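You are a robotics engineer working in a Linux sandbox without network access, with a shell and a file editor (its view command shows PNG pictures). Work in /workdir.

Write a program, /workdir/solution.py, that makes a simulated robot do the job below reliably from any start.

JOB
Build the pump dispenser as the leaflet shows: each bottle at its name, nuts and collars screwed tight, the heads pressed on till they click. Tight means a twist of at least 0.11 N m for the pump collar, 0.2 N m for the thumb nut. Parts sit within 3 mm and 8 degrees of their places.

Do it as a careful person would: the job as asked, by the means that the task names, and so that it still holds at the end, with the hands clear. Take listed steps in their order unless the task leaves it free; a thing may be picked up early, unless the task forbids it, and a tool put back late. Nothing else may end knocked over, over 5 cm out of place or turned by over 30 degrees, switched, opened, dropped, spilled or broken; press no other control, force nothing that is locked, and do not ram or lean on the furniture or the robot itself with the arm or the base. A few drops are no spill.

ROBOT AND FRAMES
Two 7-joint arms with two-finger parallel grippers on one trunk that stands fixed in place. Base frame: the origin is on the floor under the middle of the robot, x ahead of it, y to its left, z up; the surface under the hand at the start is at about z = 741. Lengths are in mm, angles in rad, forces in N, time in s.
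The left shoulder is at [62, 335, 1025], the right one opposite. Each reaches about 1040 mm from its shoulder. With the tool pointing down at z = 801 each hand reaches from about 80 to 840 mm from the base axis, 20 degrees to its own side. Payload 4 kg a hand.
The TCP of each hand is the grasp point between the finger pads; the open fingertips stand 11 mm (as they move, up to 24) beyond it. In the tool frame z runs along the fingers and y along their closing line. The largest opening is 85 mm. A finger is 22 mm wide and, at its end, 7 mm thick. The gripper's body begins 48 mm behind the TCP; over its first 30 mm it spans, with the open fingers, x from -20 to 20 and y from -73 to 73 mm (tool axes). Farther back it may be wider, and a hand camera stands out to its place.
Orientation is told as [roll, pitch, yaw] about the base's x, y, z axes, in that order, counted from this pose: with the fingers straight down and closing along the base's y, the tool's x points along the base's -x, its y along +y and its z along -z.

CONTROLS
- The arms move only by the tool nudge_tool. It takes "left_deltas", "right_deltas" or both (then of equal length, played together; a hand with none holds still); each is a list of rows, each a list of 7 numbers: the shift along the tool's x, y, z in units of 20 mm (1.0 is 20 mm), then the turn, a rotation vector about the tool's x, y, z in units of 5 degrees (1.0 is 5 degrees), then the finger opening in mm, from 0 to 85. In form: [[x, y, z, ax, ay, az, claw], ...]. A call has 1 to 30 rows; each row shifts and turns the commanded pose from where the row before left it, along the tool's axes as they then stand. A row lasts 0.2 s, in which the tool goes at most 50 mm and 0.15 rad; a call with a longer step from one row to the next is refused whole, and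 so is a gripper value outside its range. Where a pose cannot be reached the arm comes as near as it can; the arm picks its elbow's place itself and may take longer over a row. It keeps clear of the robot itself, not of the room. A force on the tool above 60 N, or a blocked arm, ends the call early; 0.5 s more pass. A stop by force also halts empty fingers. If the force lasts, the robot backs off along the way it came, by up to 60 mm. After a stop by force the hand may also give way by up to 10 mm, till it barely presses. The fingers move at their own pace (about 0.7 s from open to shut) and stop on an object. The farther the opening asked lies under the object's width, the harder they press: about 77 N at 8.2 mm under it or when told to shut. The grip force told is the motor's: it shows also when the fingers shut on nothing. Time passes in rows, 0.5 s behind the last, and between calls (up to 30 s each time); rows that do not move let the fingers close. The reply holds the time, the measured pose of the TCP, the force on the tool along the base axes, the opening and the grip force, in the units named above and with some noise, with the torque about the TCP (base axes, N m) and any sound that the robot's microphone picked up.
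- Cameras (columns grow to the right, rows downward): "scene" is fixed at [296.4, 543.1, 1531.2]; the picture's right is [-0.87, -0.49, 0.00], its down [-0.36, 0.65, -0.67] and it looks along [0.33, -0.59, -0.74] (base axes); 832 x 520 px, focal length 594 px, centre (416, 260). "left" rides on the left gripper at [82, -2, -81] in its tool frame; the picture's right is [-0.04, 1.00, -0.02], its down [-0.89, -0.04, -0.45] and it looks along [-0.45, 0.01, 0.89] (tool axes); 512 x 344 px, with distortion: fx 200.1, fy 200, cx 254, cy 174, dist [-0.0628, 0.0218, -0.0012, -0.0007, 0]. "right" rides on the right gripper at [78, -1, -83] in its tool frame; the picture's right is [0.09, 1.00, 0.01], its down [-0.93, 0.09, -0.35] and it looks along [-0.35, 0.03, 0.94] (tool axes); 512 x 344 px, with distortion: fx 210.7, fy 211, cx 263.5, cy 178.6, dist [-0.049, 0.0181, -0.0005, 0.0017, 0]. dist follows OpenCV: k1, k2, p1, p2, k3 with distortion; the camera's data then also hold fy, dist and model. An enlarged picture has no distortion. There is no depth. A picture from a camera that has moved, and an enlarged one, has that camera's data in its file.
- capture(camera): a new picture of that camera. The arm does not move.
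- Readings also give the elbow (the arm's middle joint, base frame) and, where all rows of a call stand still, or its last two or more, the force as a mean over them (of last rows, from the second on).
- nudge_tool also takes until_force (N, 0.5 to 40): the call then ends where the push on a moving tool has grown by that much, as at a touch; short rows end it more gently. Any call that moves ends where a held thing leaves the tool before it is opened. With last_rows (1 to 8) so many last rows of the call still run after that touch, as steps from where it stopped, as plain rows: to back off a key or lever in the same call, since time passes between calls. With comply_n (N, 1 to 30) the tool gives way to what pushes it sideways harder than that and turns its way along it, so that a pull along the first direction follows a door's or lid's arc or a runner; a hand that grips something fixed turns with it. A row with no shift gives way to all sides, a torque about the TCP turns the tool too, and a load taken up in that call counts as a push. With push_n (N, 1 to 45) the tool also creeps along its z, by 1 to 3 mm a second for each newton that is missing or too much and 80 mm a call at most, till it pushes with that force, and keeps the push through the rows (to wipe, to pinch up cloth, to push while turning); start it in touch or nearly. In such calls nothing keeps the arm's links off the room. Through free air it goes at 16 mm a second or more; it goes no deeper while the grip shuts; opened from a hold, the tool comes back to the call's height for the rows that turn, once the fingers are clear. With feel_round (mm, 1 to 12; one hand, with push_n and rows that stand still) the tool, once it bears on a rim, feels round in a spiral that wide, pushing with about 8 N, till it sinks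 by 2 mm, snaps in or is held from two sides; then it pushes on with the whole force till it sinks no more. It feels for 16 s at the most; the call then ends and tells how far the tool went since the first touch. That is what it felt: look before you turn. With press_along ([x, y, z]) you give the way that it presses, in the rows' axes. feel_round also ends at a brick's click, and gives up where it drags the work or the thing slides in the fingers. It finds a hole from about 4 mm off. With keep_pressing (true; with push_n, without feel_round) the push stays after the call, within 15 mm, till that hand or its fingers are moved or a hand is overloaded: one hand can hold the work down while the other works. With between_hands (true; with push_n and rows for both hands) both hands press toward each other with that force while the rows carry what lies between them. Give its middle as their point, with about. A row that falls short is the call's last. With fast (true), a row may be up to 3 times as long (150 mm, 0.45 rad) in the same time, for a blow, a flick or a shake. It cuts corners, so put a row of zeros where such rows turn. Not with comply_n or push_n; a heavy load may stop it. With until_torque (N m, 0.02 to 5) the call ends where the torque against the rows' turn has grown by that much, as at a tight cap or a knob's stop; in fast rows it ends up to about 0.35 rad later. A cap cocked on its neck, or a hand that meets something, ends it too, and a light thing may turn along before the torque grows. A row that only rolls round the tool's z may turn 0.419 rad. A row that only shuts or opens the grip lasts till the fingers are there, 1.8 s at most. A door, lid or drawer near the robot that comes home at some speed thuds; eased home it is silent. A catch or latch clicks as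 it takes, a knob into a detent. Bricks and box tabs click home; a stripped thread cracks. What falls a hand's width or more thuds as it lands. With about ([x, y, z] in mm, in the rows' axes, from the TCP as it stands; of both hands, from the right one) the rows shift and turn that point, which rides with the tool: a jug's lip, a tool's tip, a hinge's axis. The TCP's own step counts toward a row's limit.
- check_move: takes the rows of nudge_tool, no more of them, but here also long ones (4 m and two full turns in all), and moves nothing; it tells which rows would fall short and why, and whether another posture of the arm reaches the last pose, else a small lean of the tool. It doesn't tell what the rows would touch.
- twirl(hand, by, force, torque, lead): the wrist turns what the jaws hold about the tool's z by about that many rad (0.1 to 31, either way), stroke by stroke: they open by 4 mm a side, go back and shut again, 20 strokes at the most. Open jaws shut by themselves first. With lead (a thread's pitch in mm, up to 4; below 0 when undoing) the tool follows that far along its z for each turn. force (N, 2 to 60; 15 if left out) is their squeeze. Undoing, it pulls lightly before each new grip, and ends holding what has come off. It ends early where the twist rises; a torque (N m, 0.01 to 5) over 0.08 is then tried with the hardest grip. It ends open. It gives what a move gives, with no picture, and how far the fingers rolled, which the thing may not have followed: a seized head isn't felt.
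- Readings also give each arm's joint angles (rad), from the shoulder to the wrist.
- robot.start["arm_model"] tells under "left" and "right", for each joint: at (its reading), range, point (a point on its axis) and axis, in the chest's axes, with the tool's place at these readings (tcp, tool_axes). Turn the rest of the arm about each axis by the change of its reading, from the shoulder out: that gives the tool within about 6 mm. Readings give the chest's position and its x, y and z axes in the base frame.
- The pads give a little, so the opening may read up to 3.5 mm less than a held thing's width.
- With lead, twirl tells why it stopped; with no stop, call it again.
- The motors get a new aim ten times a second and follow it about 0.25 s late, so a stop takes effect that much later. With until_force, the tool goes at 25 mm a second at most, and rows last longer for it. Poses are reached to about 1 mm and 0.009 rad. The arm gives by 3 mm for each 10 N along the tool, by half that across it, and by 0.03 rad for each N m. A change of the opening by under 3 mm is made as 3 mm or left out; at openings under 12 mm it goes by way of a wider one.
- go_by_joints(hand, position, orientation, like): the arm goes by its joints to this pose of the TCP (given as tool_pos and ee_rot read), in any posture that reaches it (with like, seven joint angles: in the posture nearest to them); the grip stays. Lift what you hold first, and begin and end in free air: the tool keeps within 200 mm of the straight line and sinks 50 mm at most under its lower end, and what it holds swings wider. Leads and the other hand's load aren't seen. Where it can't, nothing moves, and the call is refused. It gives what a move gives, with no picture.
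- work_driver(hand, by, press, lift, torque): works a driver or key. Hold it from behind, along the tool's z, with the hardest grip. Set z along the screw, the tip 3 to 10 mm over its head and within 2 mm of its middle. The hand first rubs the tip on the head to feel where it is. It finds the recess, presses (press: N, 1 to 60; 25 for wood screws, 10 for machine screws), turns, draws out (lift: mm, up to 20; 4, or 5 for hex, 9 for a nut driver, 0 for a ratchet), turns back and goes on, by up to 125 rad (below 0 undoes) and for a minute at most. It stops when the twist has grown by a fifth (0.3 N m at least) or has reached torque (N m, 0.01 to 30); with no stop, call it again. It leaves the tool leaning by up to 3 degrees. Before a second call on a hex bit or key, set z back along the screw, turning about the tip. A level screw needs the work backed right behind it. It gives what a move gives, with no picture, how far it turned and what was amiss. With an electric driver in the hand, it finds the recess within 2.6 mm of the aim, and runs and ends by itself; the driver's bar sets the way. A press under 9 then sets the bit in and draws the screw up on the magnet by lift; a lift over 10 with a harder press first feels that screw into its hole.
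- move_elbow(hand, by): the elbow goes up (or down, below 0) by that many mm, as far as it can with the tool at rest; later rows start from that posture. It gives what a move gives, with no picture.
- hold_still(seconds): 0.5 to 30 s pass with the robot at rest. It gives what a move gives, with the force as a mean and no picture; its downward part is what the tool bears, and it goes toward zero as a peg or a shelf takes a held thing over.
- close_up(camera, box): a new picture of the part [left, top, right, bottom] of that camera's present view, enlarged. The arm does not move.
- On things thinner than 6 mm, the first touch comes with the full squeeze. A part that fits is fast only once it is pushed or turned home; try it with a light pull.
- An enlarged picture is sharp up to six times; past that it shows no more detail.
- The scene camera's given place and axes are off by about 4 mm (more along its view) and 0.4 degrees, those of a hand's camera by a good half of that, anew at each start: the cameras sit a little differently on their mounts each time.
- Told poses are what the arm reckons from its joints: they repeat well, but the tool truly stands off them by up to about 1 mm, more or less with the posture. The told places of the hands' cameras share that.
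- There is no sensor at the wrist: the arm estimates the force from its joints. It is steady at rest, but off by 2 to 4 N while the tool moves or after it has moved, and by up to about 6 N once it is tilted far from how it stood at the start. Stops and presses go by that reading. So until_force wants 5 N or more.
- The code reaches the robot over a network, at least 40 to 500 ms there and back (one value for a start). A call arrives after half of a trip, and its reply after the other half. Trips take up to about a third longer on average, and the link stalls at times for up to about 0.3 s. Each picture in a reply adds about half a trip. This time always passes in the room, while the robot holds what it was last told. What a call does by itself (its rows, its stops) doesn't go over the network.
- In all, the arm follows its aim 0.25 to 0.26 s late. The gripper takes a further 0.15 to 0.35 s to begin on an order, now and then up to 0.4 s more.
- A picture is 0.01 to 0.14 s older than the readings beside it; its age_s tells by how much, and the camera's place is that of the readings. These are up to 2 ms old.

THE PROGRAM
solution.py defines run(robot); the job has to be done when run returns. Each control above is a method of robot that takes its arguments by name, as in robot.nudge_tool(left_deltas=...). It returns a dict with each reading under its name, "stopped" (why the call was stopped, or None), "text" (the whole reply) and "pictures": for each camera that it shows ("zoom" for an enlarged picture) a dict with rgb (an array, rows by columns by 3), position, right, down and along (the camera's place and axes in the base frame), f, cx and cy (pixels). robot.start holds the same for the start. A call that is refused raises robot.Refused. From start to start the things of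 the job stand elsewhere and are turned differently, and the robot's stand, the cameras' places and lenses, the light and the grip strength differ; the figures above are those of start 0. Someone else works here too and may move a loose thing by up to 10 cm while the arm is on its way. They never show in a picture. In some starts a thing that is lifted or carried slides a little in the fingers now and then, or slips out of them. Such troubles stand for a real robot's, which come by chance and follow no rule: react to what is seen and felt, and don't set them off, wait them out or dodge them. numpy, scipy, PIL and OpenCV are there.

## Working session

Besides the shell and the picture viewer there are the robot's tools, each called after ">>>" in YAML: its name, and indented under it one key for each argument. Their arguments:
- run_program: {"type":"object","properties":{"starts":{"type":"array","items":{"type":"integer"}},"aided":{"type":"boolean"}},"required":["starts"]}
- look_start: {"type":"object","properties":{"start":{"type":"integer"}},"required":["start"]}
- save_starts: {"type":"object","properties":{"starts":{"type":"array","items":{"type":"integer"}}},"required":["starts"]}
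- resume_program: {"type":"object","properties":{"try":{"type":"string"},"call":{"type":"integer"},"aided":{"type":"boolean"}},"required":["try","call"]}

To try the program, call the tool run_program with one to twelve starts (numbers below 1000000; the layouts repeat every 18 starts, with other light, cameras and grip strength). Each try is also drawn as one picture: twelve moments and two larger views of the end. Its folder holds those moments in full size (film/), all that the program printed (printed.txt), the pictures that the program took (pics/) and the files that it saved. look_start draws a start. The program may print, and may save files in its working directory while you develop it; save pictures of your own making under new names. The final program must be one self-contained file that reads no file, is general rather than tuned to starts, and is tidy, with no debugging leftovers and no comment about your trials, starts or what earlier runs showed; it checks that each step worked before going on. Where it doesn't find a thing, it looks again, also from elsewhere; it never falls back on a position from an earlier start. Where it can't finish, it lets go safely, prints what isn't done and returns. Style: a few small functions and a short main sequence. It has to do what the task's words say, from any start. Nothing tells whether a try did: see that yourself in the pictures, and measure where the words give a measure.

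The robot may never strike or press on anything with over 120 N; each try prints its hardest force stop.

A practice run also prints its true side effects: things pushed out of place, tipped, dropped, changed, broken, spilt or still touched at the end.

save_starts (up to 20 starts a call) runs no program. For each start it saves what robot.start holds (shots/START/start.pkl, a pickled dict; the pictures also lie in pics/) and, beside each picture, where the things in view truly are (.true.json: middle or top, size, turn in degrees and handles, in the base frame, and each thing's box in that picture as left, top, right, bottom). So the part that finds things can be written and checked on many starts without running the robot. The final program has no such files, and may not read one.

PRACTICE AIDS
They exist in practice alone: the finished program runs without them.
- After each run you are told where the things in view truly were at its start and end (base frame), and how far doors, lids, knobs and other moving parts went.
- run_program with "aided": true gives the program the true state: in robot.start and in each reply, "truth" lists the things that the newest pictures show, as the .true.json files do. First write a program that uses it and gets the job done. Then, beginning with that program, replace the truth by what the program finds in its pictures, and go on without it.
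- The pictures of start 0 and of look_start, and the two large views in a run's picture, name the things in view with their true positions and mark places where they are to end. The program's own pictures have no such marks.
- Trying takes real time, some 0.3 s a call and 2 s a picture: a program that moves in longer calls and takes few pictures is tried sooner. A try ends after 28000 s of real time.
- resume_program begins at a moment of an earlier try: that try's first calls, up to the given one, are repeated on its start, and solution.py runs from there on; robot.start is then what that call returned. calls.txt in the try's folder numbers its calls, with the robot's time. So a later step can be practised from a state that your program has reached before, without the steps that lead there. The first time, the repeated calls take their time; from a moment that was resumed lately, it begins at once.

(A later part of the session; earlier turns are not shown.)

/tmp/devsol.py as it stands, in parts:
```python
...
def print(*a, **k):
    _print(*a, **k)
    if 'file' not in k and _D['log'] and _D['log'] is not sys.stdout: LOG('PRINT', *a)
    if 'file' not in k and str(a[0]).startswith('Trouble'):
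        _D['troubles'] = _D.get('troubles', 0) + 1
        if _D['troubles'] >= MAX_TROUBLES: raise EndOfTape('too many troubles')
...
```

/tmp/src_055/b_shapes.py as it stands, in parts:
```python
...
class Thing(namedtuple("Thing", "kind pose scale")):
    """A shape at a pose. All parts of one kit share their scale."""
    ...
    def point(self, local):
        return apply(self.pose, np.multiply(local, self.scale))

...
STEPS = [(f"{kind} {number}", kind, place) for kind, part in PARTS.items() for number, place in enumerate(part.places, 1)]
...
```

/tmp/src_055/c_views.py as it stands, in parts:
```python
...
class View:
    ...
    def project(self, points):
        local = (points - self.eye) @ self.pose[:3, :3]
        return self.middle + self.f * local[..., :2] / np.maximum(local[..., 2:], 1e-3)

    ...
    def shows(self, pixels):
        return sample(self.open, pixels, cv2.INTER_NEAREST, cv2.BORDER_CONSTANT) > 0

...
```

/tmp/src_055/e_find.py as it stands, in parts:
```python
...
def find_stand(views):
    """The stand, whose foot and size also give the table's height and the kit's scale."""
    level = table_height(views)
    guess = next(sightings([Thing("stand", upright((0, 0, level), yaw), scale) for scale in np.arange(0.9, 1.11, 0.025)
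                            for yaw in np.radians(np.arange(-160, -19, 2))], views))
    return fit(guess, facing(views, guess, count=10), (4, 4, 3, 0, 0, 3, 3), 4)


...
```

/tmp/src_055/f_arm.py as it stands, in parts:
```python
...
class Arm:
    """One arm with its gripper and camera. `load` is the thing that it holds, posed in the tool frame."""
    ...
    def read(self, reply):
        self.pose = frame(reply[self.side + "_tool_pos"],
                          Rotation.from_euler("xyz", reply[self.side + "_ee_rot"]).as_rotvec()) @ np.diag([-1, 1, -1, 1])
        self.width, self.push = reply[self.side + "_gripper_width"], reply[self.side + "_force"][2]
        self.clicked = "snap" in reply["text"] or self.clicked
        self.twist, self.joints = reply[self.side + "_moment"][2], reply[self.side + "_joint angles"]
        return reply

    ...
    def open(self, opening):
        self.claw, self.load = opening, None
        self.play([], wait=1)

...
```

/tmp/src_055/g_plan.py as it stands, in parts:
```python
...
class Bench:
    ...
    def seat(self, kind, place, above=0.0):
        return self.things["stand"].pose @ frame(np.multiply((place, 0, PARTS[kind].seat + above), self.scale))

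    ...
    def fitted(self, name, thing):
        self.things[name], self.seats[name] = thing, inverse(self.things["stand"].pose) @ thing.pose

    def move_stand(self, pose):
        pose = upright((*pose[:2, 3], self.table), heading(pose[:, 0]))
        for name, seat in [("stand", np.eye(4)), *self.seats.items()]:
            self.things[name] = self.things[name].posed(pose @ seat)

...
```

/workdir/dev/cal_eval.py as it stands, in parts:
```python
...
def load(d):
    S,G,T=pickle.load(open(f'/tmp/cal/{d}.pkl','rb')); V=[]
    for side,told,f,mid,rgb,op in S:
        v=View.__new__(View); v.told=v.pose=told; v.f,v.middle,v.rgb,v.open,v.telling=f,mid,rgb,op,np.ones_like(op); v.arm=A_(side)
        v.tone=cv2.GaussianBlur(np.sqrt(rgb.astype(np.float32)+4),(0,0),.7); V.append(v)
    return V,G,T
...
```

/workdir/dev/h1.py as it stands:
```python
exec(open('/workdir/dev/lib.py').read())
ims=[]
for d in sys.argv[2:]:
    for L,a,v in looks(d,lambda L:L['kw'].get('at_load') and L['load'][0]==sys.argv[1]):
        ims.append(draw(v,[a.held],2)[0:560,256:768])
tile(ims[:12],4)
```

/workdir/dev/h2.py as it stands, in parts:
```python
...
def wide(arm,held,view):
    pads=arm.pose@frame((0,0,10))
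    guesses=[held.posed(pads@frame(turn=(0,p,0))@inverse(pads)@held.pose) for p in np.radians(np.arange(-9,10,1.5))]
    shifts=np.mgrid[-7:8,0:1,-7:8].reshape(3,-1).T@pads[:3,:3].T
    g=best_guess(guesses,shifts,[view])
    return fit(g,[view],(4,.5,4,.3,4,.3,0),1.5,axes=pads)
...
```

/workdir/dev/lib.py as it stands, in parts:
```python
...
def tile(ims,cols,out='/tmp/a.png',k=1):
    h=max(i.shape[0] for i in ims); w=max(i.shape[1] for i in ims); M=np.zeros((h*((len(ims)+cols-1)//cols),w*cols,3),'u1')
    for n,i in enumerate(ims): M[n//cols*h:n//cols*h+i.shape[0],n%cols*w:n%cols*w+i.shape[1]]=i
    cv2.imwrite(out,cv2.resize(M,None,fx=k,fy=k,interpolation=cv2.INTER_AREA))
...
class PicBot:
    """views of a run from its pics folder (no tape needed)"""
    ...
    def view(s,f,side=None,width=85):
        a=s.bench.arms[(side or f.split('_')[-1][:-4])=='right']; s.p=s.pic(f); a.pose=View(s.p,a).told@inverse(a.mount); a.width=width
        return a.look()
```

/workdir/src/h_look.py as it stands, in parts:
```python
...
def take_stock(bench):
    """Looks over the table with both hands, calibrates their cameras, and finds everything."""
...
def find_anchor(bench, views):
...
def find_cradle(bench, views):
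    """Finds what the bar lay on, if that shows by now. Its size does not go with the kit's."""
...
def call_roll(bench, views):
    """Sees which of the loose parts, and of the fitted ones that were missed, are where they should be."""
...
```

```bash
cd /workdir && cmp solution.py /tmp/final_056.py && echo same && diff -r src /tmp/src_055; cat src/g_plan.py
```

```text
same
diff -r src/h_look.py /tmp/src_055/h_look.py
215,225d214
< def after_swinging(bottle, view, pads):
<     """A held bottle as it hangs now. Its distance does not show well, so its foot is taken to be as low as it was."""
<     swung = [bottle.posed(pads @ frame(turn=(0, swing, 0)) @ inverse(pads) @ bottle.pose)
<              for swing in np.radians(range(-9, 10))]
<     guess = best_guess(swung, np.mgrid[-5:6, -1:2, -3:6].reshape(3, -1).T @ pads[:3, :3].T, [view])
<     seen, share = best_of(fit(start.turned(yaw), [view], (3, 2, 3, 0.4, 3, 3, 0), 2, axes=pads)
<                           for start in (bottle, guess) for yaw in np.radians((0, -4, 4)))
<     sight = seen.at - view.eye
<     return seen.posed(shifted(seen.pose, sight * (bottle.at - seen.at)[2] / sight[2])) if share > SURE else bottle
< 
< 
# ---------------------------------------------------------------- planning

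SPARE = 16  # how much wider than a part the fingers open
Plan = namedtuple("Plan", "arm grip goal")


class Bench:
    """What is known of the room: the arms, the table, the things by name, and the seats of the fitted ones."""

    def __init__(self, robot):
        self.robot, self.arms = robot, [Arm(robot, side) for side in ("left", "right")]
        self.things, self.seats, self.missing, self.failed = {}, {}, set(), []
        self.table, self.scale, self.bar_rest, self.clutter, self.in_hand = 760.0, 1.0, None, None, None

    def others(self, *names):
        return [thing for name, thing in self.things.items() if name not in (*names, *self.missing, self.in_hand)]

    @property
    def anchor(self):
        """The name of what shows best where the stand is."""
        return "bar 1" if "bar 1" in self.seats else "stand"

    def seat(self, kind, place, above=0.0):
        return self.things["stand"].pose @ frame(np.multiply((place, 0, PARTS[kind].seat + above), self.scale))

    def goals(self, kind, place):
        return [self.seat(kind, place, PARTS[kind].stroke) @ upright((0, 0, 0), yaw)
                for yaw in np.radians(PARTS[kind].turns)]

    def found(self, name, thing):
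        self.things[name] = thing
        self.missing.discard(name)

    def fitted(self, name, thing):
        self.things[name], self.seats[name] = thing, inverse(self.things["stand"].pose) @ thing.pose

    def move_stand(self, pose):
        pose = upright((*pose[:2, 3], self.table), heading(pose[:, 0]))
        for name, seat in [("stand", np.eye(4)), *self.seats.items()]:
            self.things[name] = self.things[name].posed(pose @ seat)

    def gaps(self, poses, points, others, floor=0.0):
        """For each tool pose, how far the points that ride with the tool keep from the things and the table."""
        points = points @ np.transpose(poses, (0, 2, 1))[:, :3, :3] + np.array(poses)[:, None, :3, 3]
        return np.min([points[..., 2].min(1) - self.table - floor] + [thing.gap(points) for thing in others], 0)


def cheapest(options, costs, extra):
    """The option whose cost and extra cost are least together, or None."""
    best, least = None, np.inf
    for number in np.argsort(costs):
        if costs[number] >= least - 0.2:
            break
        cost = costs[number] + extra(options[number])
        if cost < least:
            best, least = options[number], cost
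    return best


def crowding(bench, pose, opening, others):
    """How tight it is for the hand to come down to a pose: 0 with room to spare, infinite if it would touch."""
    gap = bench.gaps([raised(pose, z) for z in (0, 15, 40)], hand_points(opening), others).min()
    if gap < 0.4 or bench.gaps([raised(pose, z) for z in range(55, 140, 15)], hand_points(opening), others).min() < 4:
        return np.inf
    repeats = sum(length(apply(inverse(pose) @ tried, (40, 0, 0)) - (40, 0, 0)) < 25 for tried in bench.failed)
    return (max(7 - gap, 0) / 4) ** 2 + 1.5 * repeats


def easiest(bench, choices, opening, others):
    """Of some pairs of an arm and a pose, the best to work in."""
    choice = cheapest(choices, [arm.strain(pose) for arm, pose in choices],
                      lambda choice: crowding(bench, choice[1], opening, others))
    if choice is None:
        raise Trouble("no hand can get there")
    return choice


def direct_plan(bench, thing, goals, others):
    """The best arm, grip and goal to take a thing to one of the goals in one go, or None."""
    (grips, shallow), opening = all_grips(thing.kind, thing.scale), width_of(thing) + SPARE
    poses = np.array([thing.pose, *goals])[:, None] @ grips
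    tilts = np.arccos(np.clip(-poses[..., 2, 2], -1, 1))
    lowest = np.einsum("...i,bci->...bci", poses[..., 2, :3], hand_boxes(opening)).min(-2).sum(-1).min(-1)
    awkward = (tilts / 0.6) ** 2 + (np.maximum(tilts - 0.9, 0) / 0.12) ** 2
    awkward[(lowest + poses[..., 2, 3] < bench.table) | (tilts > 1.2) | (abs(poses[..., 2, 1]) > 0.55)] = np.inf
    lifted = raised(poses, PARTS[thing.kind].entry + 15)
    strains = np.array([(arm.strain(poses) + arm.strain(lifted) + awkward) / 2 for arm in bench.arms])
    costs = strains[:, :1] + strains[:, 1:] + shallow / 2
    options = np.argwhere(np.isfinite(costs))
    tight = lru_cache(None)(lambda where, grip: crowding(bench, poses[where, grip], opening, others))

    def extra(option):
        at_start = tight(0, option[2])
        return at_start if np.isinf(at_start) else at_start + tight(option[1] + 1, option[2])

    best = cheapest(options, costs[tuple(options.T)], extra)
    return None if best is None else Plan(bench.arms[best[0]], grips[best[2]], goals[best[1]])


def free_spot(bench, others):
    """A clear spot on the table, within easy reach of both arms."""
    spots = np.mgrid[420:620:10, -260:260:10, 0:1].reshape(3, -1).T + (0, 0, bench.table)
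    room = np.min([thing.gap(spots[:, None] + (0, 0, 5), 90) for thing in others], 0)
    room = np.minimum(room, length(spots - bench.bar_rest) - 80)
    return spots[(room - 0.2 * length(spots[:, :2] - (520, 0))).argmax()]


def plan_for(bench, name, goals):
    """How to take a thing to one of the goals or, if no grip allows that, to a better rest on the table first."""
    thing, others = bench.things[name], bench.others(name)
    plan = (thing.stands or thing.kind == "pump") and direct_plan(bench, thing, goals, others)
    if plan:
        return plan, True
    spot, rests = free_spot(bench, others), sorted(PARTS[thing.kind].rests + NEARLY_UPRIGHT.get(thing.kind, ()))
    for rest, spread in itertools.product(rests, (1, 3)):
        handy = np.pi * (rest[0] > 45) if rest[0] else heading(goals[0][:, 0])
        stops = [at_rest(thing, rest, spot, handy + 0.5 * step).pose for step in range(-spread, spread + 1)]
        plan = direct_plan(bench, thing, stops, others)
        if plan:
            return plan, False
    return None, False


def raking(bench, name):
    """The arm, its pose with shut fingertips on a thing, and the way along which to drag that into the open."""
    thing, others = bench.things[name], bench.others(name)
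    pieces = [thing.point([outline(solid, 3.0)[0] + (0, 0, z) for z in (0, solid.high - solid.low)]).reshape(-1, 3)
              for solid in SHAPES[thing.kind].solids]
    poses = [hand_pose((*piece.mean(0)[:2], piece[:, 2].max()), yaw, tilt) @ frame((9 * np.sign(tilt), 0, -fingertip(0)))
             for piece in pieces for yaw in np.radians(ANY) for tilt in np.arange(-3, 4) * 0.25]
    holds = [(arm, pose, arm.strain(pose) - 3 * -pose[2, 2] + length(pose[:2, 3] - thing.middle[:2]) / 50)
             for arm in bench.arms for pose in poses if np.isfinite(arm.strain(raised(pose, 30)))]
    holds = [(arm, pose, cost + crowding(bench, pose, 0, others)) for arm, pose, cost in holds]
    ways = [apply(upright((0, 0, 0), yaw), (far, 0, 0)) for yaw in np.radians(ANY) for far in (50, 100)]
    large = [other for other in others if other.kind not in ("nut", "collar", "head")]
    gaps = np.array([[min(other.gap(thing.surface + way * t, 60) for other in large) for t in np.linspace(0, 1, 8)]
                     for way in ways])
    tolls = [way[0] / 40 - gap[-1] / 20 + max(min(gap[0], 0) - gap.min(), 0) for way, gap in zip(ways, gaps)]

    def blocked(option):
        arm, pose, way = option
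        poses = np.array(glide(pose, shifted(pose, way), 12))
        free = np.isfinite(arm.strain(poses)).all() and bench.gaps(poses, hand_points(0), others).min() > 1
        return 0 if free else np.inf

    best = cheapest([(arm, pose, way) for arm, pose, _ in holds for way in ways],
                    [cost + toll for _, _, cost in holds for toll in tolls], blocked)
    if best is None:
        raise Trouble(f"no hand can get at the {name}")
    return best


def carried_points(arm):
    points = hand_points(round(min(max(arm.width, arm.claw), 85)))
    return np.vstack([points, arm.load.surface]) if arm.load else points


def route(bench, arm, goal):
    """A short way to the goal on which the hand and its load keep well clear of everything."""
    points, others, winding = carried_points(arm), bench.others(), arm.winding(goal)
    ends = np.array([arm.pose, goal])
    end_gaps = bench.gaps(ends, points, others, 12)

    def corner(pose, rise, back):
        return arm.within_reach(shifted(pose, (-back, 0, ends[:, 2, 3].max() + rise - pose[2, 3])))

    def way(corners, step):
        legs = zip([arm.pose] + corners, corners + [goal], [0, winding, 0] if corners else [winding])
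        return [pose for start, end, turns in legs for pose in glide(start, end, step, turns) + [end]]

    def risk(corners):
        poses = np.array(way(corners, 12))
        wanted = np.minimum((end_gaps + 0.15 * length(poses[:, None, :3, 3] - ends[:, :3, 3])).min(1) - 1, 22)
        gaps = bench.gaps(poses, points, others, 12)
        return (np.maximum(wanted - gaps, 0) ** 2).sum() / 200 if gaps.min() > min(3, end_gaps.min() - 1) else np.inf

    options = [[]] + [[corner(arm.pose, rise, first), corner(goal, rise, second)]
                      for rise in (0, 25, 50, 85, 120, 160, 210) for first in (0, 90) for second in (0, 90)]
    lengths = [length(np.diff([pose[:3, 3] for pose in [arm.pose, *corners, goal]], axis=0)).sum() for corners in options]
    corners = cheapest(options, np.divide(lengths, 300), risk)
    if corners is None:
        raise Trouble("there is no clear way for the hand")
    return way(corners, 35)


def go_home(bench, arm):
    arm.play(route(bench, arm, arm.home))
    if arm.contorted:
        arm.unfold()


def go(bench, arm, goal, wait=0):
    """Takes a hand to a pose. The other one gets out of the way first, unless it steadies the stand."""
    for other in bench.arms:
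        if other is not arm and "hand" not in bench.things and length((other.pose - other.home)[:3, 3]) > 20:
            go_home(bench, other)
    if arm.contorted:
        go_home(bench, arm)
    arm.play(route(bench, arm, goal), wait)
    arm.check_at(goal, 15)


def stepped_back(pose, by=32):
    """The pose, shifted on its level so that the camera sees what was under the fingers."""
    return shifted(pose, -by * unit(pose[:3, 0] * (1, 1, 0)))


def lookout(bench, arm, pose, rise):
    """A clear pose at least `rise` above the given one, from which the camera looks past the fingers at that."""
    poses = [arm.within_reach(stepped_back(raised(pose, rise + more))) for more in range(0, 160, 10)]
    return poses[np.minimum(bench.gaps(poses, carried_points(arm), bench.others()), 10).argmax()]


def turning_poses(thing):
    """The poses of an upright hand that can turn a fitted part."""
    grips, shallow = all_grips(thing.kind, thing.scale)
    return thing.pose @ grips[(shallow == 2) & (grips[:, 2, 2] < -0.999)]


def pressing_pose(bench, name):
    """An arm and its pose with the shut fingertips just over a fitted part, as upright as the reach allows."""
    over = bench.things[name].face + (0, 0, 8)
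    for tilt in np.arange(0, 0.3, 0.03):
        poses = [hand_pose(over, yaw, tilt) @ frame((0, 0, -fingertip(0))) for yaw in np.radians(ANY)]
        if any(np.isfinite(arm.strain(np.array(poses))).any() for arm in bench.arms):
            break
    return easiest(bench, list(itertools.product(bench.arms, poses)), 0, bench.others(name))


def steadying_pose(bench, arm, work):
    """Shut fingertips on the stand's corner on the arm's side, leaning away from a hand that turns above `work`."""
    corner, tip = bench.things["stand"].point((-124 * arm.sign, -27, 14)), fingertip(0)
    poses = [hand_pose(corner, yaw, tilt) @ frame(turn=(0, 0, spin))
             for yaw in np.radians(ANY) for tilt in (0.6, 0.75, 0.9, 1.05) for spin in np.radians(ANY[::2])]
    poses = np.array([shifted(pose, corner - tips[tips[:, 2] < tips[:, 2].min() + 1].mean(0)) for pose in poses
                      for tips in [apply(pose, list(itertools.product((-11, 11), (-7, 7), [tip])))]])
    wrists = arm.sign * (poses[:, 1, 3] - WRIST * poses[:, 1, 2] - work.at[1])
    room = Thing("twirl", upright(work.at), 1.0).gap(np.array([apply(pose, hand_points(0)[::4]) for pose in poses]), 70)

    def tightness(pose):
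        gap = bench.gaps([raised(pose, 12) @ frame((0, 0, -back)) for back in (0, 30, 60)], hand_points(0),
                         bench.others(), 14).min()
        gap = min(gap, bench.gaps([pose], hand_points(0), bench.others("stand"))[0])
        return (max(11 - gap, 0) / 4) ** 2 if gap > 2 else np.inf

    pose = cheapest(poses, arm.strain(poses) + ((70 - room) / 20) ** 2 + np.maximum(250 - wrists, 0) / 80, tightness)
    if pose is None:
        raise Trouble("there is no room to steady the stand")
    return pose


def overreach(bench, poses):
    """For poses of the stand, by how much its threads lie beyond an upright hand's reach. Each arm has its end."""
    wrists = [(x * bench.scale, 0, z * bench.scale + WRIST)
              for places, z in ((POSTS, 175), (POCKETS, 192)) for x in places]
    left, right = (length(np.array([apply(pose, wrists) for pose in poses]) - arm.shoulder) for arm in bench.arms)
    return np.c_[left[:, (0, 2)], right[:, (1, 4)], np.minimum(left, right)].max(1) - REACH


def better_stand_pose(bench):
    """The least move that brings the stand within reach without pushing other things."""
    stand, loose = bench.things["stand"], bench.others("stand", "leaflet", *bench.seats)
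    moves = np.array(list(itertools.product(range(-160, 1, 4), range(-48, 49, 8), range(-24, 25, 3))))
    poses = [upright(stand.at + (x, y, 0), stand.yaw + np.radians(yaw)) for x, y, yaw in moves]
    costs = length(moves * (1, 1, 1.5)) / 10 + np.where(overreach(bench, poses) > -10, np.inf, 0)
    points = np.vstack([thing.surface for thing in loose] + [(0, 0, 0)])

    def pushing(pose):
        return max(12 - min(stand.posed(step).gap(points) for step in glide(stand.pose, pose, 15)), 0) / 3

    pose = cheapest(poses, costs, pushing)
    if pose is None:
        raise Trouble("the stand is too far away")
    return pose
```

```bash
cd /workdir && cat src/e_find.py; cat /tmp/h1.py; cat dev/lib.py
```

```text
# ---------------------------------------------------------------- finding things

GRAIN = 2.0
AREA = np.mgrid[250:1000:GRAIN, -640:640:GRAIN, 0:1][:, :, :, 0].transpose(1, 2, 0)
FIXED = (0.1, 0.1, 0, 0, 0, 0, 0)
ROUND = ("nut", "pump", "collar")


def seen_from_above(view, z):
    """The picture laid on the level z, how good a view it gives of each spot, and where its edges count."""
    spots = AREA + (0, 0, z)
    pixels = view.project(spots)
    shown = cv2.erode(view.shows(pixels).astype(np.uint8), np.ones((5, 5)))
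    weight = shown * np.maximum(unit(view.eye - spots)[..., 2], 0) ** 4
    return sample(view.tone, pixels), weight.astype(np.float32), view.tells(pixels)


def table_height(views):
    """The level on which the grain of the table agrees best between the views."""
    def agreement(z):
        grains = []
        for view in views:
            tone, weight, _ = seen_from_above(view, z)
            grain = tone[..., 1] - cv2.blur(tone[..., 1], (9, 9))
            grains.append(grain * weight * (cv2.blur(abs(grain), (11, 11)) < 0.15))
        return (np.sum(grains, 0) ** 2).sum() / np.square(grains).sum()

    rough = max(np.arange(717, 766, 6), key=agreement)
    return float(max(rough + np.arange(-3, 4, 1.5), key=agreement))


def edge_field(tone):
    """The direction of edges as a doubled angle, of length 1 where they are clear."""
    x, y = (cv2.Sobel(tone, cv2.CV_32F, *order, scale=1 / 8) for order in ((1, 0), (0, 1)))
    xx, yy, xy = (x * x).sum(2), (y * y).sum(2), (x * y).sum(2)
    return np.dstack([xx - yy, 2 * xy]) / (xx + yy + 0.15)[..., None]


def doubled(normals):
    return np.stack([normals[:, 0] ** 2 - normals[:, 1] ** 2, 2 * normals[:, 0] * normals[:, 1]], 1)


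def peaks(scores, least, apart):
    """Yields the spots and cells of the area that score best, the best first."""
    while scores.max() > least:
        cell = np.unravel_index(scores.argmax(), scores.shape)
        yield AREA[cell], cell
        cv2.circle(scores, (int(cell[1]), int(cell[0])), int(apart / GRAIN), -1, -1)


def sightings(samples, views):
    """Yields the samples, which lie at one spot, shifted to where the views suggest; the likeliest first."""
    first = samples[0]
    points, ways = first.edges(first.middle + (0, 0, 1000))
    heights = first.point(points)[:, 2]
    level = heights[0] if first.lean < 0.1 else np.sort(heights)[len(heights) // 2]
    points, ways = points[abs(heights - level) < 6], ways[abs(heights - level) < 6]
    layers = [seen_from_above(view, level) for view in views]
    field = sum(edge_field(tone) * (weight * tells)[..., None] for tone, weight, tells in layers)
    field /= sum(weight for _, weight, _ in layers)[..., None] + 0.05
    best, which = np.full(field.shape[:2], -1.0), np.zeros(field.shape[:2], int)
    for number, thing in enumerate(samples):
        cells = np.round((thing.point(points) - thing.middle)[:, :2] / GRAIN).astype(int)
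        normals = unit((ways @ thing.pose[:2, :3].T) * (1, -1))
        half = abs(cells).max(0)
        stencil = np.zeros((*(2 * half + 1), 2), np.float32)
        np.add.at(stencil, tuple((cells + half).T), doubled(normals) / len(cells))
        score = sum(cv2.filter2D(field[..., i], -1, stencil[..., i], borderType=cv2.BORDER_CONSTANT) for i in (0, 1))
        which[score > best] = number
        best = np.maximum(best, score)
    for spot, cell in peaks(best, 0.05, 16):
        thing = samples[which[cell]]
        yield thing.posed(shifted(thing.pose, spot - thing.middle * (1, 1, 0)))


def clutter(views, table, known):
    """For each spot on the table, how much there is to see round it, apart from the known things."""
    layers = [seen_from_above(view.without(known, wholly=True), table + 8) for view in views]
    slopes = sum(length(np.dstack(np.gradient(tone, axis=(0, 1)))) * weight for tone, weight, _ in layers)
    return cv2.GaussianBlur(slopes / (sum(weight for _, weight, _ in layers) + 0.1), (0, 0), 4)


def facing(views, thing, others=(), count=5):
    """The views that show a thing best."""
    spot = thing.face[None]
    others = [other for other in others if other.gap(spot) > 0]
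    views = [view for view in views if view.shows(view.project(spot))[0]
             and all(other.gap(np.linspace(spot[0], view.eye, 40)[1:]) > 0 for other in others)]
    return sorted(views, key=lambda view: length((view.eye - spot[0]) * (2, 2, 1)) / view.f)[:count]


def best_guess(guesses, shifts, views, others=()):
    """Of the guesses, each with all the shifts, the one that lies best on the views' edges."""
    scores = np.zeros((len(guesses), len(shifts)))
    counts = np.full((len(guesses), 1), 10.0)
    for view in views:
        blur = max(0.3, 0.5 * float(view.f / length(view.eye - guesses[0].at)))
        field = edge_field(cv2.GaussianBlur(view.tone, (0, 0), blur) * max(1, blur)) * view.telling[..., None]
        for number, guess in enumerate(guesses):
            points, ways = shown_edges(view, guess, others)
            if len(points):
                normals = edge_normals(view, guess, points, ways)[1]
                found = sample(field, view.project(guess.point(points) + shifts[:, None]))
                scores[number] += (found * doubled(normals)).sum((1, 2))
                counts[number] += len(points)
    number, shift = np.unravel_index((scores / counts).argmax(), scores.shape)
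    return guesses[number].posed(shifted(guesses[number].pose, shifts[shift]))


def recognise(guess, views, spread, swing, others=(), level=False):
    """The thing within `spread` mm and `swing` degrees of the guess, and the share of its edges that were found."""
    sights = np.vstack([guess.at] + [np.linspace(guess.at, view.eye, 30) for view in views])
    others = [other for other in others if other.gap(sights, 200) < guess.span / 2 + 40]
    leans = abs(guess.pose[2, 2]) < 0.999
    turns, may_slope = leans or guess.kind not in ROUND, (leans or guess.span > 80) and not level
    step = 200 / guess.span
    yaws = np.radians(step * np.arange(-int(swing / step), swing / step)) if turns else [0]
    shifts = np.mgrid[-spread:spread + 1:2, -spread:spread + 1:2, 0:1].reshape(3, -1).T
    thing = best_guess([guess.turned(yaw) for yaw in yaws], shifts, views, others)
    may_rise = may_slope and (len(views) > 1 or guess.span > 80)
    return fit(thing, views, (4, 4, 4 * may_rise, 4 * may_slope, 4 * may_slope, 6 * turns, 0), 2.5, others)


def evidence(thing, rival, views, others):
    """How many more than by chance are found of those edges of a thing that a rival does not share."""
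    total = 0.0
    for view in (view.without([rival]) for view in views):
        points, ways = shown_edges(view, thing, others)
        own = view.tells(view.project(thing.point(points))) if len(points) else []
        if any(own):
            total += len(match_edges(view, thing, points[own], ways[own], 0.7)[0]) - 0.5 * sum(own)
    return total


def right_way_up(guess, views, others):
    """The thing near a guess, as it is or turned over, whichever the views bear out."""
    if (180, 0) not in PARTS[guess.kind].rests:
        return guess
    twin = guess.posed(frame(guess.middle, np.pi * guess.pose[:3, 1]) @ shifted(guess.pose, -guess.middle))
    one, other = (recognise(thing, views, 2, 12, others, level=True)[0] for thing in (guess, twin))
    return one if evidence(one, other, views, others) >= evidence(other, one, views, others) else other


def clearance(thing, others):
    return min(other.gap(thing.surface) for other in others)


def with_lean(guess, views, others):
    """The thing near a guess, leaning on another if it fits clearly better that way, and the share of its edges.

    Those of its edges that could as well be the others' count half.
    """
    views = facing(views, guess, others)
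    thing, share = recognise(right_way_up(guess, views, others), views, 2, 12, others)
    if clearance(thing, others) < 6:
        pivot, shifts = frame(thing.face), np.mgrid[-6:7:2, -6:7:2, -6:10:3].reshape(3, -1).T
        guesses = [thing.posed(pivot @ frame(turn=0.17 * unit(np.array([x, y, 0]))) @ inverse(pivot) @ thing.pose)
                   for x in (-1, 0, 1) for y in (-1, 0, 1)]
        tipped = best_of(recognise(best_guess([guess], shifts, views), views, 2, 12, others) for guess in guesses)
        thing, share = tipped if tipped[1] > share + 0.08 else (thing, share)
    rivals = [other for other in others if other.kind != "rack" or thing.face[2] < other.surface[:, 2].max()]
    return thing, (share + fit(thing, [view.without(rivals) for view in views], FIXED, 0.7, others)[1]) / 2


def likeness_beside(thing, views, others):
    """How well a thing would fit next to itself, as it does if it is only a stretch of some long edge."""
    ways = unit(thing.pose[:3, :3].T * (1, 1, 0))[abs(thing.pose[2, :3]) < 0.7] * 0.7 * thing.span
    views = facing(views, thing, others)
    return max(fit(thing.posed(shifted(thing.pose, way)), views, (1, 1, 0, 0, 0, 2, 0), 1, others)[1]
               for way in (*ways, *-ways))


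def overlap(one, other):
    """Whether the middle of one thing lies in, over or under the other."""
    plumb = np.outer(np.arange(-100, 100, 3), (0, 0, 1))
    return min(other.gap(one.middle + plumb), one.gap(other.middle + plumb)) < 2


def find(sample, views, count, others, possible=None, level=False):
    """Up to `count` likely things that lie as the sample does, clear of the others or else where it is `possible`."""
    on_end, step = abs(sample.pose[2, 2]) > 0.9, 400 / sample.span
    full = {"head": 360, "stand": 360, "bar": 180, "cradle": 180}.get(sample.kind.split()[0], 1) if on_end else 360
    possible = possible or (lambda guess: not any(overlap(guess, other) for other in others))
    guesses = sightings([sample.turned(yaw) for yaw in np.radians(np.arange(0, full, step))], views)
    guesses = (guess for guess in itertools.islice(guesses, count ** 2)
               if possible(guess) and len(facing(views, guess, others)) > 1)
    spread, swing = 2 if on_end else 14, 180 if sample.span < 80 else 4
    return [recognise(guess, facing(views, guess, others), spread, swing, others, level)
            for guess in itertools.islice(guesses, count)]


def best_of(pairs):
    return max(pairs, key=lambda pair: pair[1], default=(None, 0.0))


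def find_stand(views):
    """The stand, whose foot and size also give the table's height and the kit's scale."""
    level = table_height(views)
    guess = next(sightings([Thing("stand", upright((0, 0, level), yaw), scale) for scale in np.arange(0.9, 1.11, 0.025)
                            for yaw in np.radians(np.arange(-160, -19, 2))], views))
    return fit(guess, facing(views, guess, count=10), (4, 4, 3, 0, 0, 3, 3), 4)


def find_leaflet(points):
    """The leaflet is the plane that holds most of the marked points above the table."""
    corners = points[np.random.default_rng(0).permuted(np.tile(np.arange(len(points)), (300, 1)), axis=1)[:, :3]]
    normals = unit(np.cross(corners[:, 1] - corners[:, 0], corners[:, 2] - corners[:, 0]) + 1e-6)
    on_plane = abs(((points - corners[:, :1]) * normals[:, None]).sum(2)) < 3
    points = points[on_plane[on_plane.sum(1).argmax()]]
    normal = np.linalg.svd(points - points.mean(0), full_matrices=False)[2][2]
    normal *= np.sign(normal[2])
    pose = upright(points.mean(0), heading(normal) + np.pi / 2) @ frame(turn=(np.arccos(normal[2]), 0, 0))
    flat = np.array(sorted(apply(inverse(pose), points).tolist()))
    patches = np.split(flat, np.flatnonzero(np.diff(flat[:, 0]) > 35) + 1)
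    low, high = np.percentile(np.vstack([patch for patch in patches if len(patch) > len(flat) / 30]), (0.3, 99.7), 0)
    return Thing("leaflet", pose @ frame(((low[0] + high[0]) / 2, low[1] - 20, 0)), (high[0] - low[0] + 70) / 400)


def colour(views, spots):
    """The usual tone of some spots in the views."""
    tones = [sample(view.tone, pixels)[view.shows(pixels)] for view in views for pixels in [view.project(spots)]]
    return np.median(np.vstack(tones), 0)


exec(open('/workdir/dev/lib.py').read())
def setup(folder):
    B=PicBot(folder); f='/tmp/cal_%s.pkl'%folder
    if os.path.exists(f): errs,st=pickle.load(open(f,'rb'))
    else:
        views=[B.view(f) for f in B.wide[:18]]; calibrate(views); errs=[a.mount_error for a in B.bench.arms]; st=tuple(find_stand(views)[0]); pickle.dump((errs,st),open(f,'wb'))
    for a,e in zip(B.bench.arms,errs): a.mount_error=e
    B.bench.scale=st[2]; B.bench.table=st[1][2,3]
    return B
def zv(B,n,side,width): return B.view(B.dir+'/pics/%03d_zoom.png'%n,side,width)
def side_of(B,n):
    p=json.load(open(B.dir+'/pics/%03d_zoom.png'.replace('png','json')%n)); best=[]
    for side in ('left','right'):
        zv(B,n,side,20); a=B.bench.arms[side=='right']; best.append((abs(a.pose[2,1]),side))
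    return min(best)[1]
def held_case(B,kind,npick,nhold):
    b=B.bench; side=side_of(B,nhold); a=b.arms[side=='right']; proto=Thing(kind,np.eye(4),b.scale); w=width_of(proto)
    v=zv(B,npick,side,w+SPARE); P=a.pose.copy(); z=b.table+{'pump':12,'bottle':0}[kind]*b.scale
    tilt=np.arcsin(P[2,0]); spot=P[:3,3]+32*unit(P[:3,0]*(1,1,0))
    g=Thing(kind,upright((*spot[:2],z)),b.scale)
    t,s=best_of(recognise(g.turned(y),[v],12,10) for y in np.radians(range(0,180,15) if kind=='bottle' else [0]))
    grips,sh=all_grips(kind,b.scale); poses=t.pose@grips
    cost=np.array([length(turn_of(inverse(P)@p))*100+abs((P[2,3]-45-p[2,3]+5)%10-5)*.3 for p in poses]); G=poses[cost.argmin()]
    v=zv(B,nhold,side,w-1); a.load=t.posed(inverse(G)@t.pose); held=a.held; a.load=None
    return a,v,held,s,sh[cost.argmin()]
def report(a,v,held):
    pads=a.pose@frame((0,0,10)); most=12
    swung = [held.posed(pads @ frame(turn=(0, swing, 0)) @ inverse(pads) @ held.pose) for swing in np.radians(np.arange(-most, most + 1, 1.5))]
    guess = best_guess(swung, np.mgrid[-8:9, 0:1, -8:9].reshape(3, -1).T @ pads[:3, :3].T, [v])
    kept, ks = fit(held, [v], (0.5, 0.5, 0.5, 0.3, 0.5, 0.3, 0), 1.2, axes=pads)
    slid, ss = fit(guess, [v], (4, 0.5, 4, 0.3, 4, 0.3, 0), 1.5, axes=pads)
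    d=lambda t:(lambda D:'%s %.1f'%(D[:3,3].round(1),np.degrees(turn_of(D))[1]))(inverse(pads)@t.pose@inverse(held.pose)@pads)
    out=after_sliding(held,v,pads)
    print('kept %.2f %s | slid %.2f %s | out %s'%(ks,d(kept),ss,d(slid),d(out))); return kept,slid
import glob,pickle,time,sys
for _f in sorted(glob.glob('/workdir/src/*.py')): exec(compile(open(_f).read(),_f,'exec'))
np.set_printoptions(precision=2,suppress=True,linewidth=200)
def draw(view,things,k=1,others=(),col=(0,255,0)):
    im=cv2.resize((255*(view.rgb/255.)**.75).astype('u1')[:,:,::-1].copy(),None,fx=k,fy=k,interpolation=cv2.INTER_CUBIC)
    for t in things:
        p,w=shown_edges(view,t,others)
        for u in (view.project(t.point(p))+.5)*k-.5: cv2.circle(im,tuple(np.round(u).astype(int)),0,col,-1)
    return im
def tile(ims,cols,out='/tmp/a.png',k=1):
    h=max(i.shape[0] for i in ims); w=max(i.shape[1] for i in ims); M=np.zeros((h*((len(ims)+cols-1)//cols),w*cols,3),'u1')
    for n,i in enumerate(ims): M[n//cols*h:n//cols*h+i.shape[0],n%cols*w:n%cols*w+i.shape[1]]=i
    cv2.imwrite(out,cv2.resize(M,None,fx=k,fy=k,interpolation=cv2.INTER_AREA))
def mkview(c,e=np.eye(4)):
    v=View(c,e)
    for lo,hi in hand_boxes(c['width'])[:5]:
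        m=np.sign(hi-lo)*3; v.hide(apply(c['tool'],list(itertools.product(*zip(lo-m,hi+m)))))
    return v
sys.path.insert(0,'/workdir/dev'); from tr import truth
NAMES={'stand':'stand','bottle':'bottle','bar':'bar','nut':'nut','pump':'dip','collar':'collar','head':'head','rack':'rack'}
def true_things(T):
    k=[t for t in T if 'stand' in t['name']][0]['size'][0]/270; out=[]
    for t in T:
        kind=[a for a,b in NAMES.items() if b in t['name']][0]
        p=upright([*t['centre'][:2],t['centre'][2]-t['size'][2]/2],np.radians(t['yaw']))
        if kind=='head': p=p@frame((0,12.25*k,0))
        out.append(Thing(kind,p,k))
    return out
from tape import read_tape
class _Bot:
    def __init__(s,tape): s.start=tape[0][2]; s.reply=None
    def close_up(s,**k): return s.reply
    capture=close_up
def looks(folder,want=lambda L:True):
    """yields (L, arm, view) with the current code"""
    tape=read_tape(f'/workdir/runs/{folder}/tape.pkl'); bot=_Bot(tape); arms={s:Arm(bot,s) for s in('left','right')}
    for L in read_tape(f'/workdir/runs/{folder}/looks.pkl'):
        if not want(L): continue
        a=arms[L['side']]; a.mount_error,a.pose,a.width=L['err'],L['pose'],L['width']; a.load=L['load'] and Thing(*L['load']); bot.reply=tape[L['n']][2]
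        L['things']={n:Thing(*t) for n,t in L['things'].items()}
        yield L,a,a.look(*L['args'],**L['kw'])
import json,os
class PicBot:
    """views of a run from its pics folder (no tape needed)"""
    def __init__(s,folder):
        s.dir=f'/workdir/runs/{folder}'; n=folder.split('start')[1]
        if os.path.exists(s.dir+'/tape.pkl'): s.start=pickle.load(open(s.dir+'/tape.pkl','rb'))[2]
        else: s.start=pickle.load(open(f'/workdir/shots/{n}/start.pkl','rb'))
        s.files=sorted((f for f in glob.glob(s.dir+'/pics/*.png') if '/000_' not in f),key=lambda f:int(f.split('/')[-1].split('_')[0]))
        s.wide=[f for f in s.files if 'zoom' not in f]; s.bench=Bench(s)
    def pic(s,f): return dict(json.load(open(f[:-3]+'json')),rgb=cv2.imread(f)[:,:,::-1].copy())
    def capture(s,camera): return {'pictures':{camera:s.p}}
    def view(s,f,side=None,width=85):
        a=s.bench.arms[(side or f.split('_')[-1][:-4])=='right']; s.p=s.pic(f); a.pose=View(s.p,a).told@inverse(a.mount); a.width=width
        return a.look()
```

```bash
cd /workdir && sed -n 1,70p src/c_views.py; ls runs/056_start1024; cat runs/056_start1024/printed.txt; ls runs/056_start1024/pics | grep -v json | awk -F_ '$1>=395 && $1<=470' | tr '\n' ' '
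```

```text
# ---------------------------------------------------------------- pictures

class View:
    """A picture without distortion, with the camera's pose and what the hand hides in it."""

    def __init__(self, picture, arm):
        self.told, self.arm = np.eye(4), arm
        self.told[:3] = np.transpose([picture[k] for k in ("right", "down", "along", "position")])
        self.pose = self.told @ arm.mount_error
        self.f, self.middle = picture["f"], np.array([picture["cx"], picture["cy"]]) - 0.5
        self.rgb = np.asarray(picture["rgb"], np.uint8)
        self.open, self.telling = np.ones((2, *self.rgb.shape[:2]), np.uint8)
        if "dist" in picture:
            self.straighten(picture["fy"], np.asarray(picture["dist"], float))
        self.tone = cv2.GaussianBlur(np.sqrt(self.rgb.astype(np.float32) + 4), (0, 0), 0.7)

    def straighten(self, fy, dist):
        cx, cy = self.middle
        lens, plain = ([[self.f, 0, cx], [0, f, cy], [0, 0, 1]] for f in (fy, self.f))
        maps = cv2.initUndistortRectifyMap(np.array(lens), dist, None, np.array(plain),
                                           self.open.shape[::-1], cv2.CV_32FC1)
        self.rgb = cv2.remap(self.rgb, *maps, cv2.INTER_CUBIC, borderMode=cv2.BORDER_REPLICATE)
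        self.open = cv2.remap(self.open, *maps, cv2.INTER_NEAREST)

    @property
    def eye(self):
        return self.pose[:3, 3]

    def project(self, points):
        local = (points - self.eye) @ self.pose[:3, :3]
        return self.middle + self.f * local[..., :2] / np.maximum(local[..., 2:], 1e-3)

    def hide(self, points):
        hull = cv2.convexHull(np.clip(self.project(points), -9e3, 9e3).astype(np.int32))
        cv2.fillConvexPoly(self.open, hull, 0)
        cv2.polylines(self.open, [hull], True, 0, 5)

    def hide_thing(self, thing):
        for solid in SHAPES[thing.kind].solids:
            foot = outline(solid, 3.0)[0]
            self.hide(thing.point(np.vstack([foot, foot + (0, 0, solid.high - solid.low)])))

    def without(self, things, wholly=False):
        """A copy of the view in which known things, or only their edges, do not count as signs of others."""
        view = copy.copy(self)
        view.open, view.telling = self.open.copy(), self.telling.copy()
        for thing in things:
            if wholly or not SHAPES[thing.kind].rims:
                view.hide_thing(thing)
                continue
            spots = thing.point(shown_edges(self, thing, ())[0])
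            for pixel, far in zip(np.round(self.project(spots)).astype(int).tolist(), length(spots - self.eye)):
                cv2.circle(view.telling, pixel, int(1 + 1.8 * self.f / far), 0, -1)
        return view

    def shows(self, pixels):
        return sample(self.open, pixels, cv2.INTER_NEAREST, cv2.BORDER_CONSTANT) > 0

    def tells(self, pixels):
        return self.shows(pixels) & (sample(self.telling, pixels, cv2.INTER_NEAREST) > 0)


def sample(image, pixels, how=cv2.INTER_LINEAR, border=cv2.BORDER_REPLICATE):
    grid = np.clip(pixels, -9e3, 9e3).astype(np.float32).reshape(len(pixels), -1, 2)
    return cv2.remap(image, grid, None, how, borderMode=border).reshape(pixels.shape[:-1] + image.shape[2:])


def features(view):
    """Rays, in the camera's frame, to the marked spots of a picture, and what these look like."""
    sift = cv2.SIFT_create(1500, contrastThreshold=0.008, enable_precise_upscale=True)
calls.txt
film
film.png
pics
printed.txt
solution.py
Trouble: the pump 2 does not go into its place
Trouble: not to be seen: pump 2
Trouble: not to be seen: pump 2
Trouble: not to be seen: pump 2
Trouble: not to be seen: pump 2
Trouble: not to be seen: pump 2
Trouble: not to be seen: pump 2
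Trouble: not to be seen: pump 2
Trouble: not to be seen: pump 2
Trouble: not to be seen: pump 2
Not done: pump 2, pump 3, collar 1, collar 2, collar 3, head 1, head 2, head 3
398_zoom.png 407_left.png 409_left.png 411_left.png 413_left.png 415_left.png 417_left.png 419_left.png 421_left.png 423_left.png 426_right.png 428_right.png 430_right.png 432_right.png 434_right.png 437_right.png 439_right.png 441_right.png 443_right.png 445_zoom.png 447_zoom.png 451_zoom.png 454_zoom.png 457_zoom.png 459_zoom.png 463_zoom.png 465_zoom.png 468_zoom.png 
```

```bash
cd /workdir && cat > /tmp/r1.py <<'EOF'
exec(open('/tmp/h1.py').read())
F='056_start1024'
B=PicBot(F); b=B.bench
if not os.path.exists('/tmp/r1.pkl'):
    q=list(B.wide)
    def survey(bench,arm): return [B.view(q.pop(0)) for _ in range(9)]
    Arm.unfold=lambda s:None
    take_stock(b)
    views=survey(b,0)+survey(b,0)
    st,s=find_stand(views); print(s); b.move_stand(st.pose)
    for n,k,p in STEPS[:7]: b.fitted(n,Thing(k,b.seat(k,p),b.scale))
    b.missing.add('pump 2'); find_anchor(b,views); find_cradle(b,views); call_roll(b,views)
    pickle.dump(([a.mount_error for a in b.arms],{n:tuple(t) for n,t in b.things.items()},b.seats,b.missing,b.table,b.scale,b.bar_rest,b.clutter),open('/tmp/r1.pkl','wb'))
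errs,th,b.seats,b.missing,b.table,b.scale,b.bar_rest,b.clutter=pickle.load(open('/tmp/r1.pkl','rb'))
for a,e in zip(b.arms,errs): a.mount_error=e
b.things={n:Thing(*t) for n,t in th.items()}
def V(i): return [B.view(f) for f in B.wide[18*i:18*i+18]]
EOF
cat > /tmp/r2.py <<'EOF'
exec(open('/tmp/r1.py').read())
print(b.missing,b.table,b.scale,len(B.wide)); 
for n,t in b.things.items(): print(n,t.at)
views=V(1); r=b.things['rack']; c=r.point((0,0,109)); ims=[]
for v in views:
    u=v.project(c[None])[0]
    if v.shows(u[None])[0]:
        im=cv2.getRectSubPix(v.rgb,(200,140),tuple(map(float,u)))[:,:,::-1]; ims.append(cv2.resize(im,None,fx=2,fy=2,interpolation=cv2.INTER_CUBIC))
tile(ims[:12],4)
EOF
time python3 /tmp/r2.py
```

```text
0.3232443715521097
{'pump 2', 'collar 1'} 739.6844330540096 1.0472939092669298 180
stand [ 639.8 -108.9  739.7]
leaflet [853.3 -59.5 741.2]
bottle 1 [635.2 -46.3 754.3]
bottle 2 [ 639.8 -108.9  754.3]
bottle 3 [ 644.4 -171.6  754.3]
bar 1 [ 639.8 -108.9  853.3]
nut 1 [630.9  12.2 861.7]
nut 2 [ 648.7 -230.1  861.7]
pump 1 [635.2 -46.3 778.4]
pump 2 [ 736.3 -356.3  752.3]
pump 3 [ 722.3 -404.8  752.3]
collar 1 [ 571.1 -191.   739.7]
collar 2 [ 674.6 -301.6  739.7]
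collar 3 [ 647.2 -397.5  739.7]
head 1 [730.2 230.7 739.7]
head 2 [ 465.4 -234.2  739.7]
head 3 [ 487.2 -375.3  739.7]
rack [ 736.3 -356.3  739.7]
cradle [606.  199.1 739.7]
real	1m28.717s
user	1m29.140s
sys	0m1.782s
```

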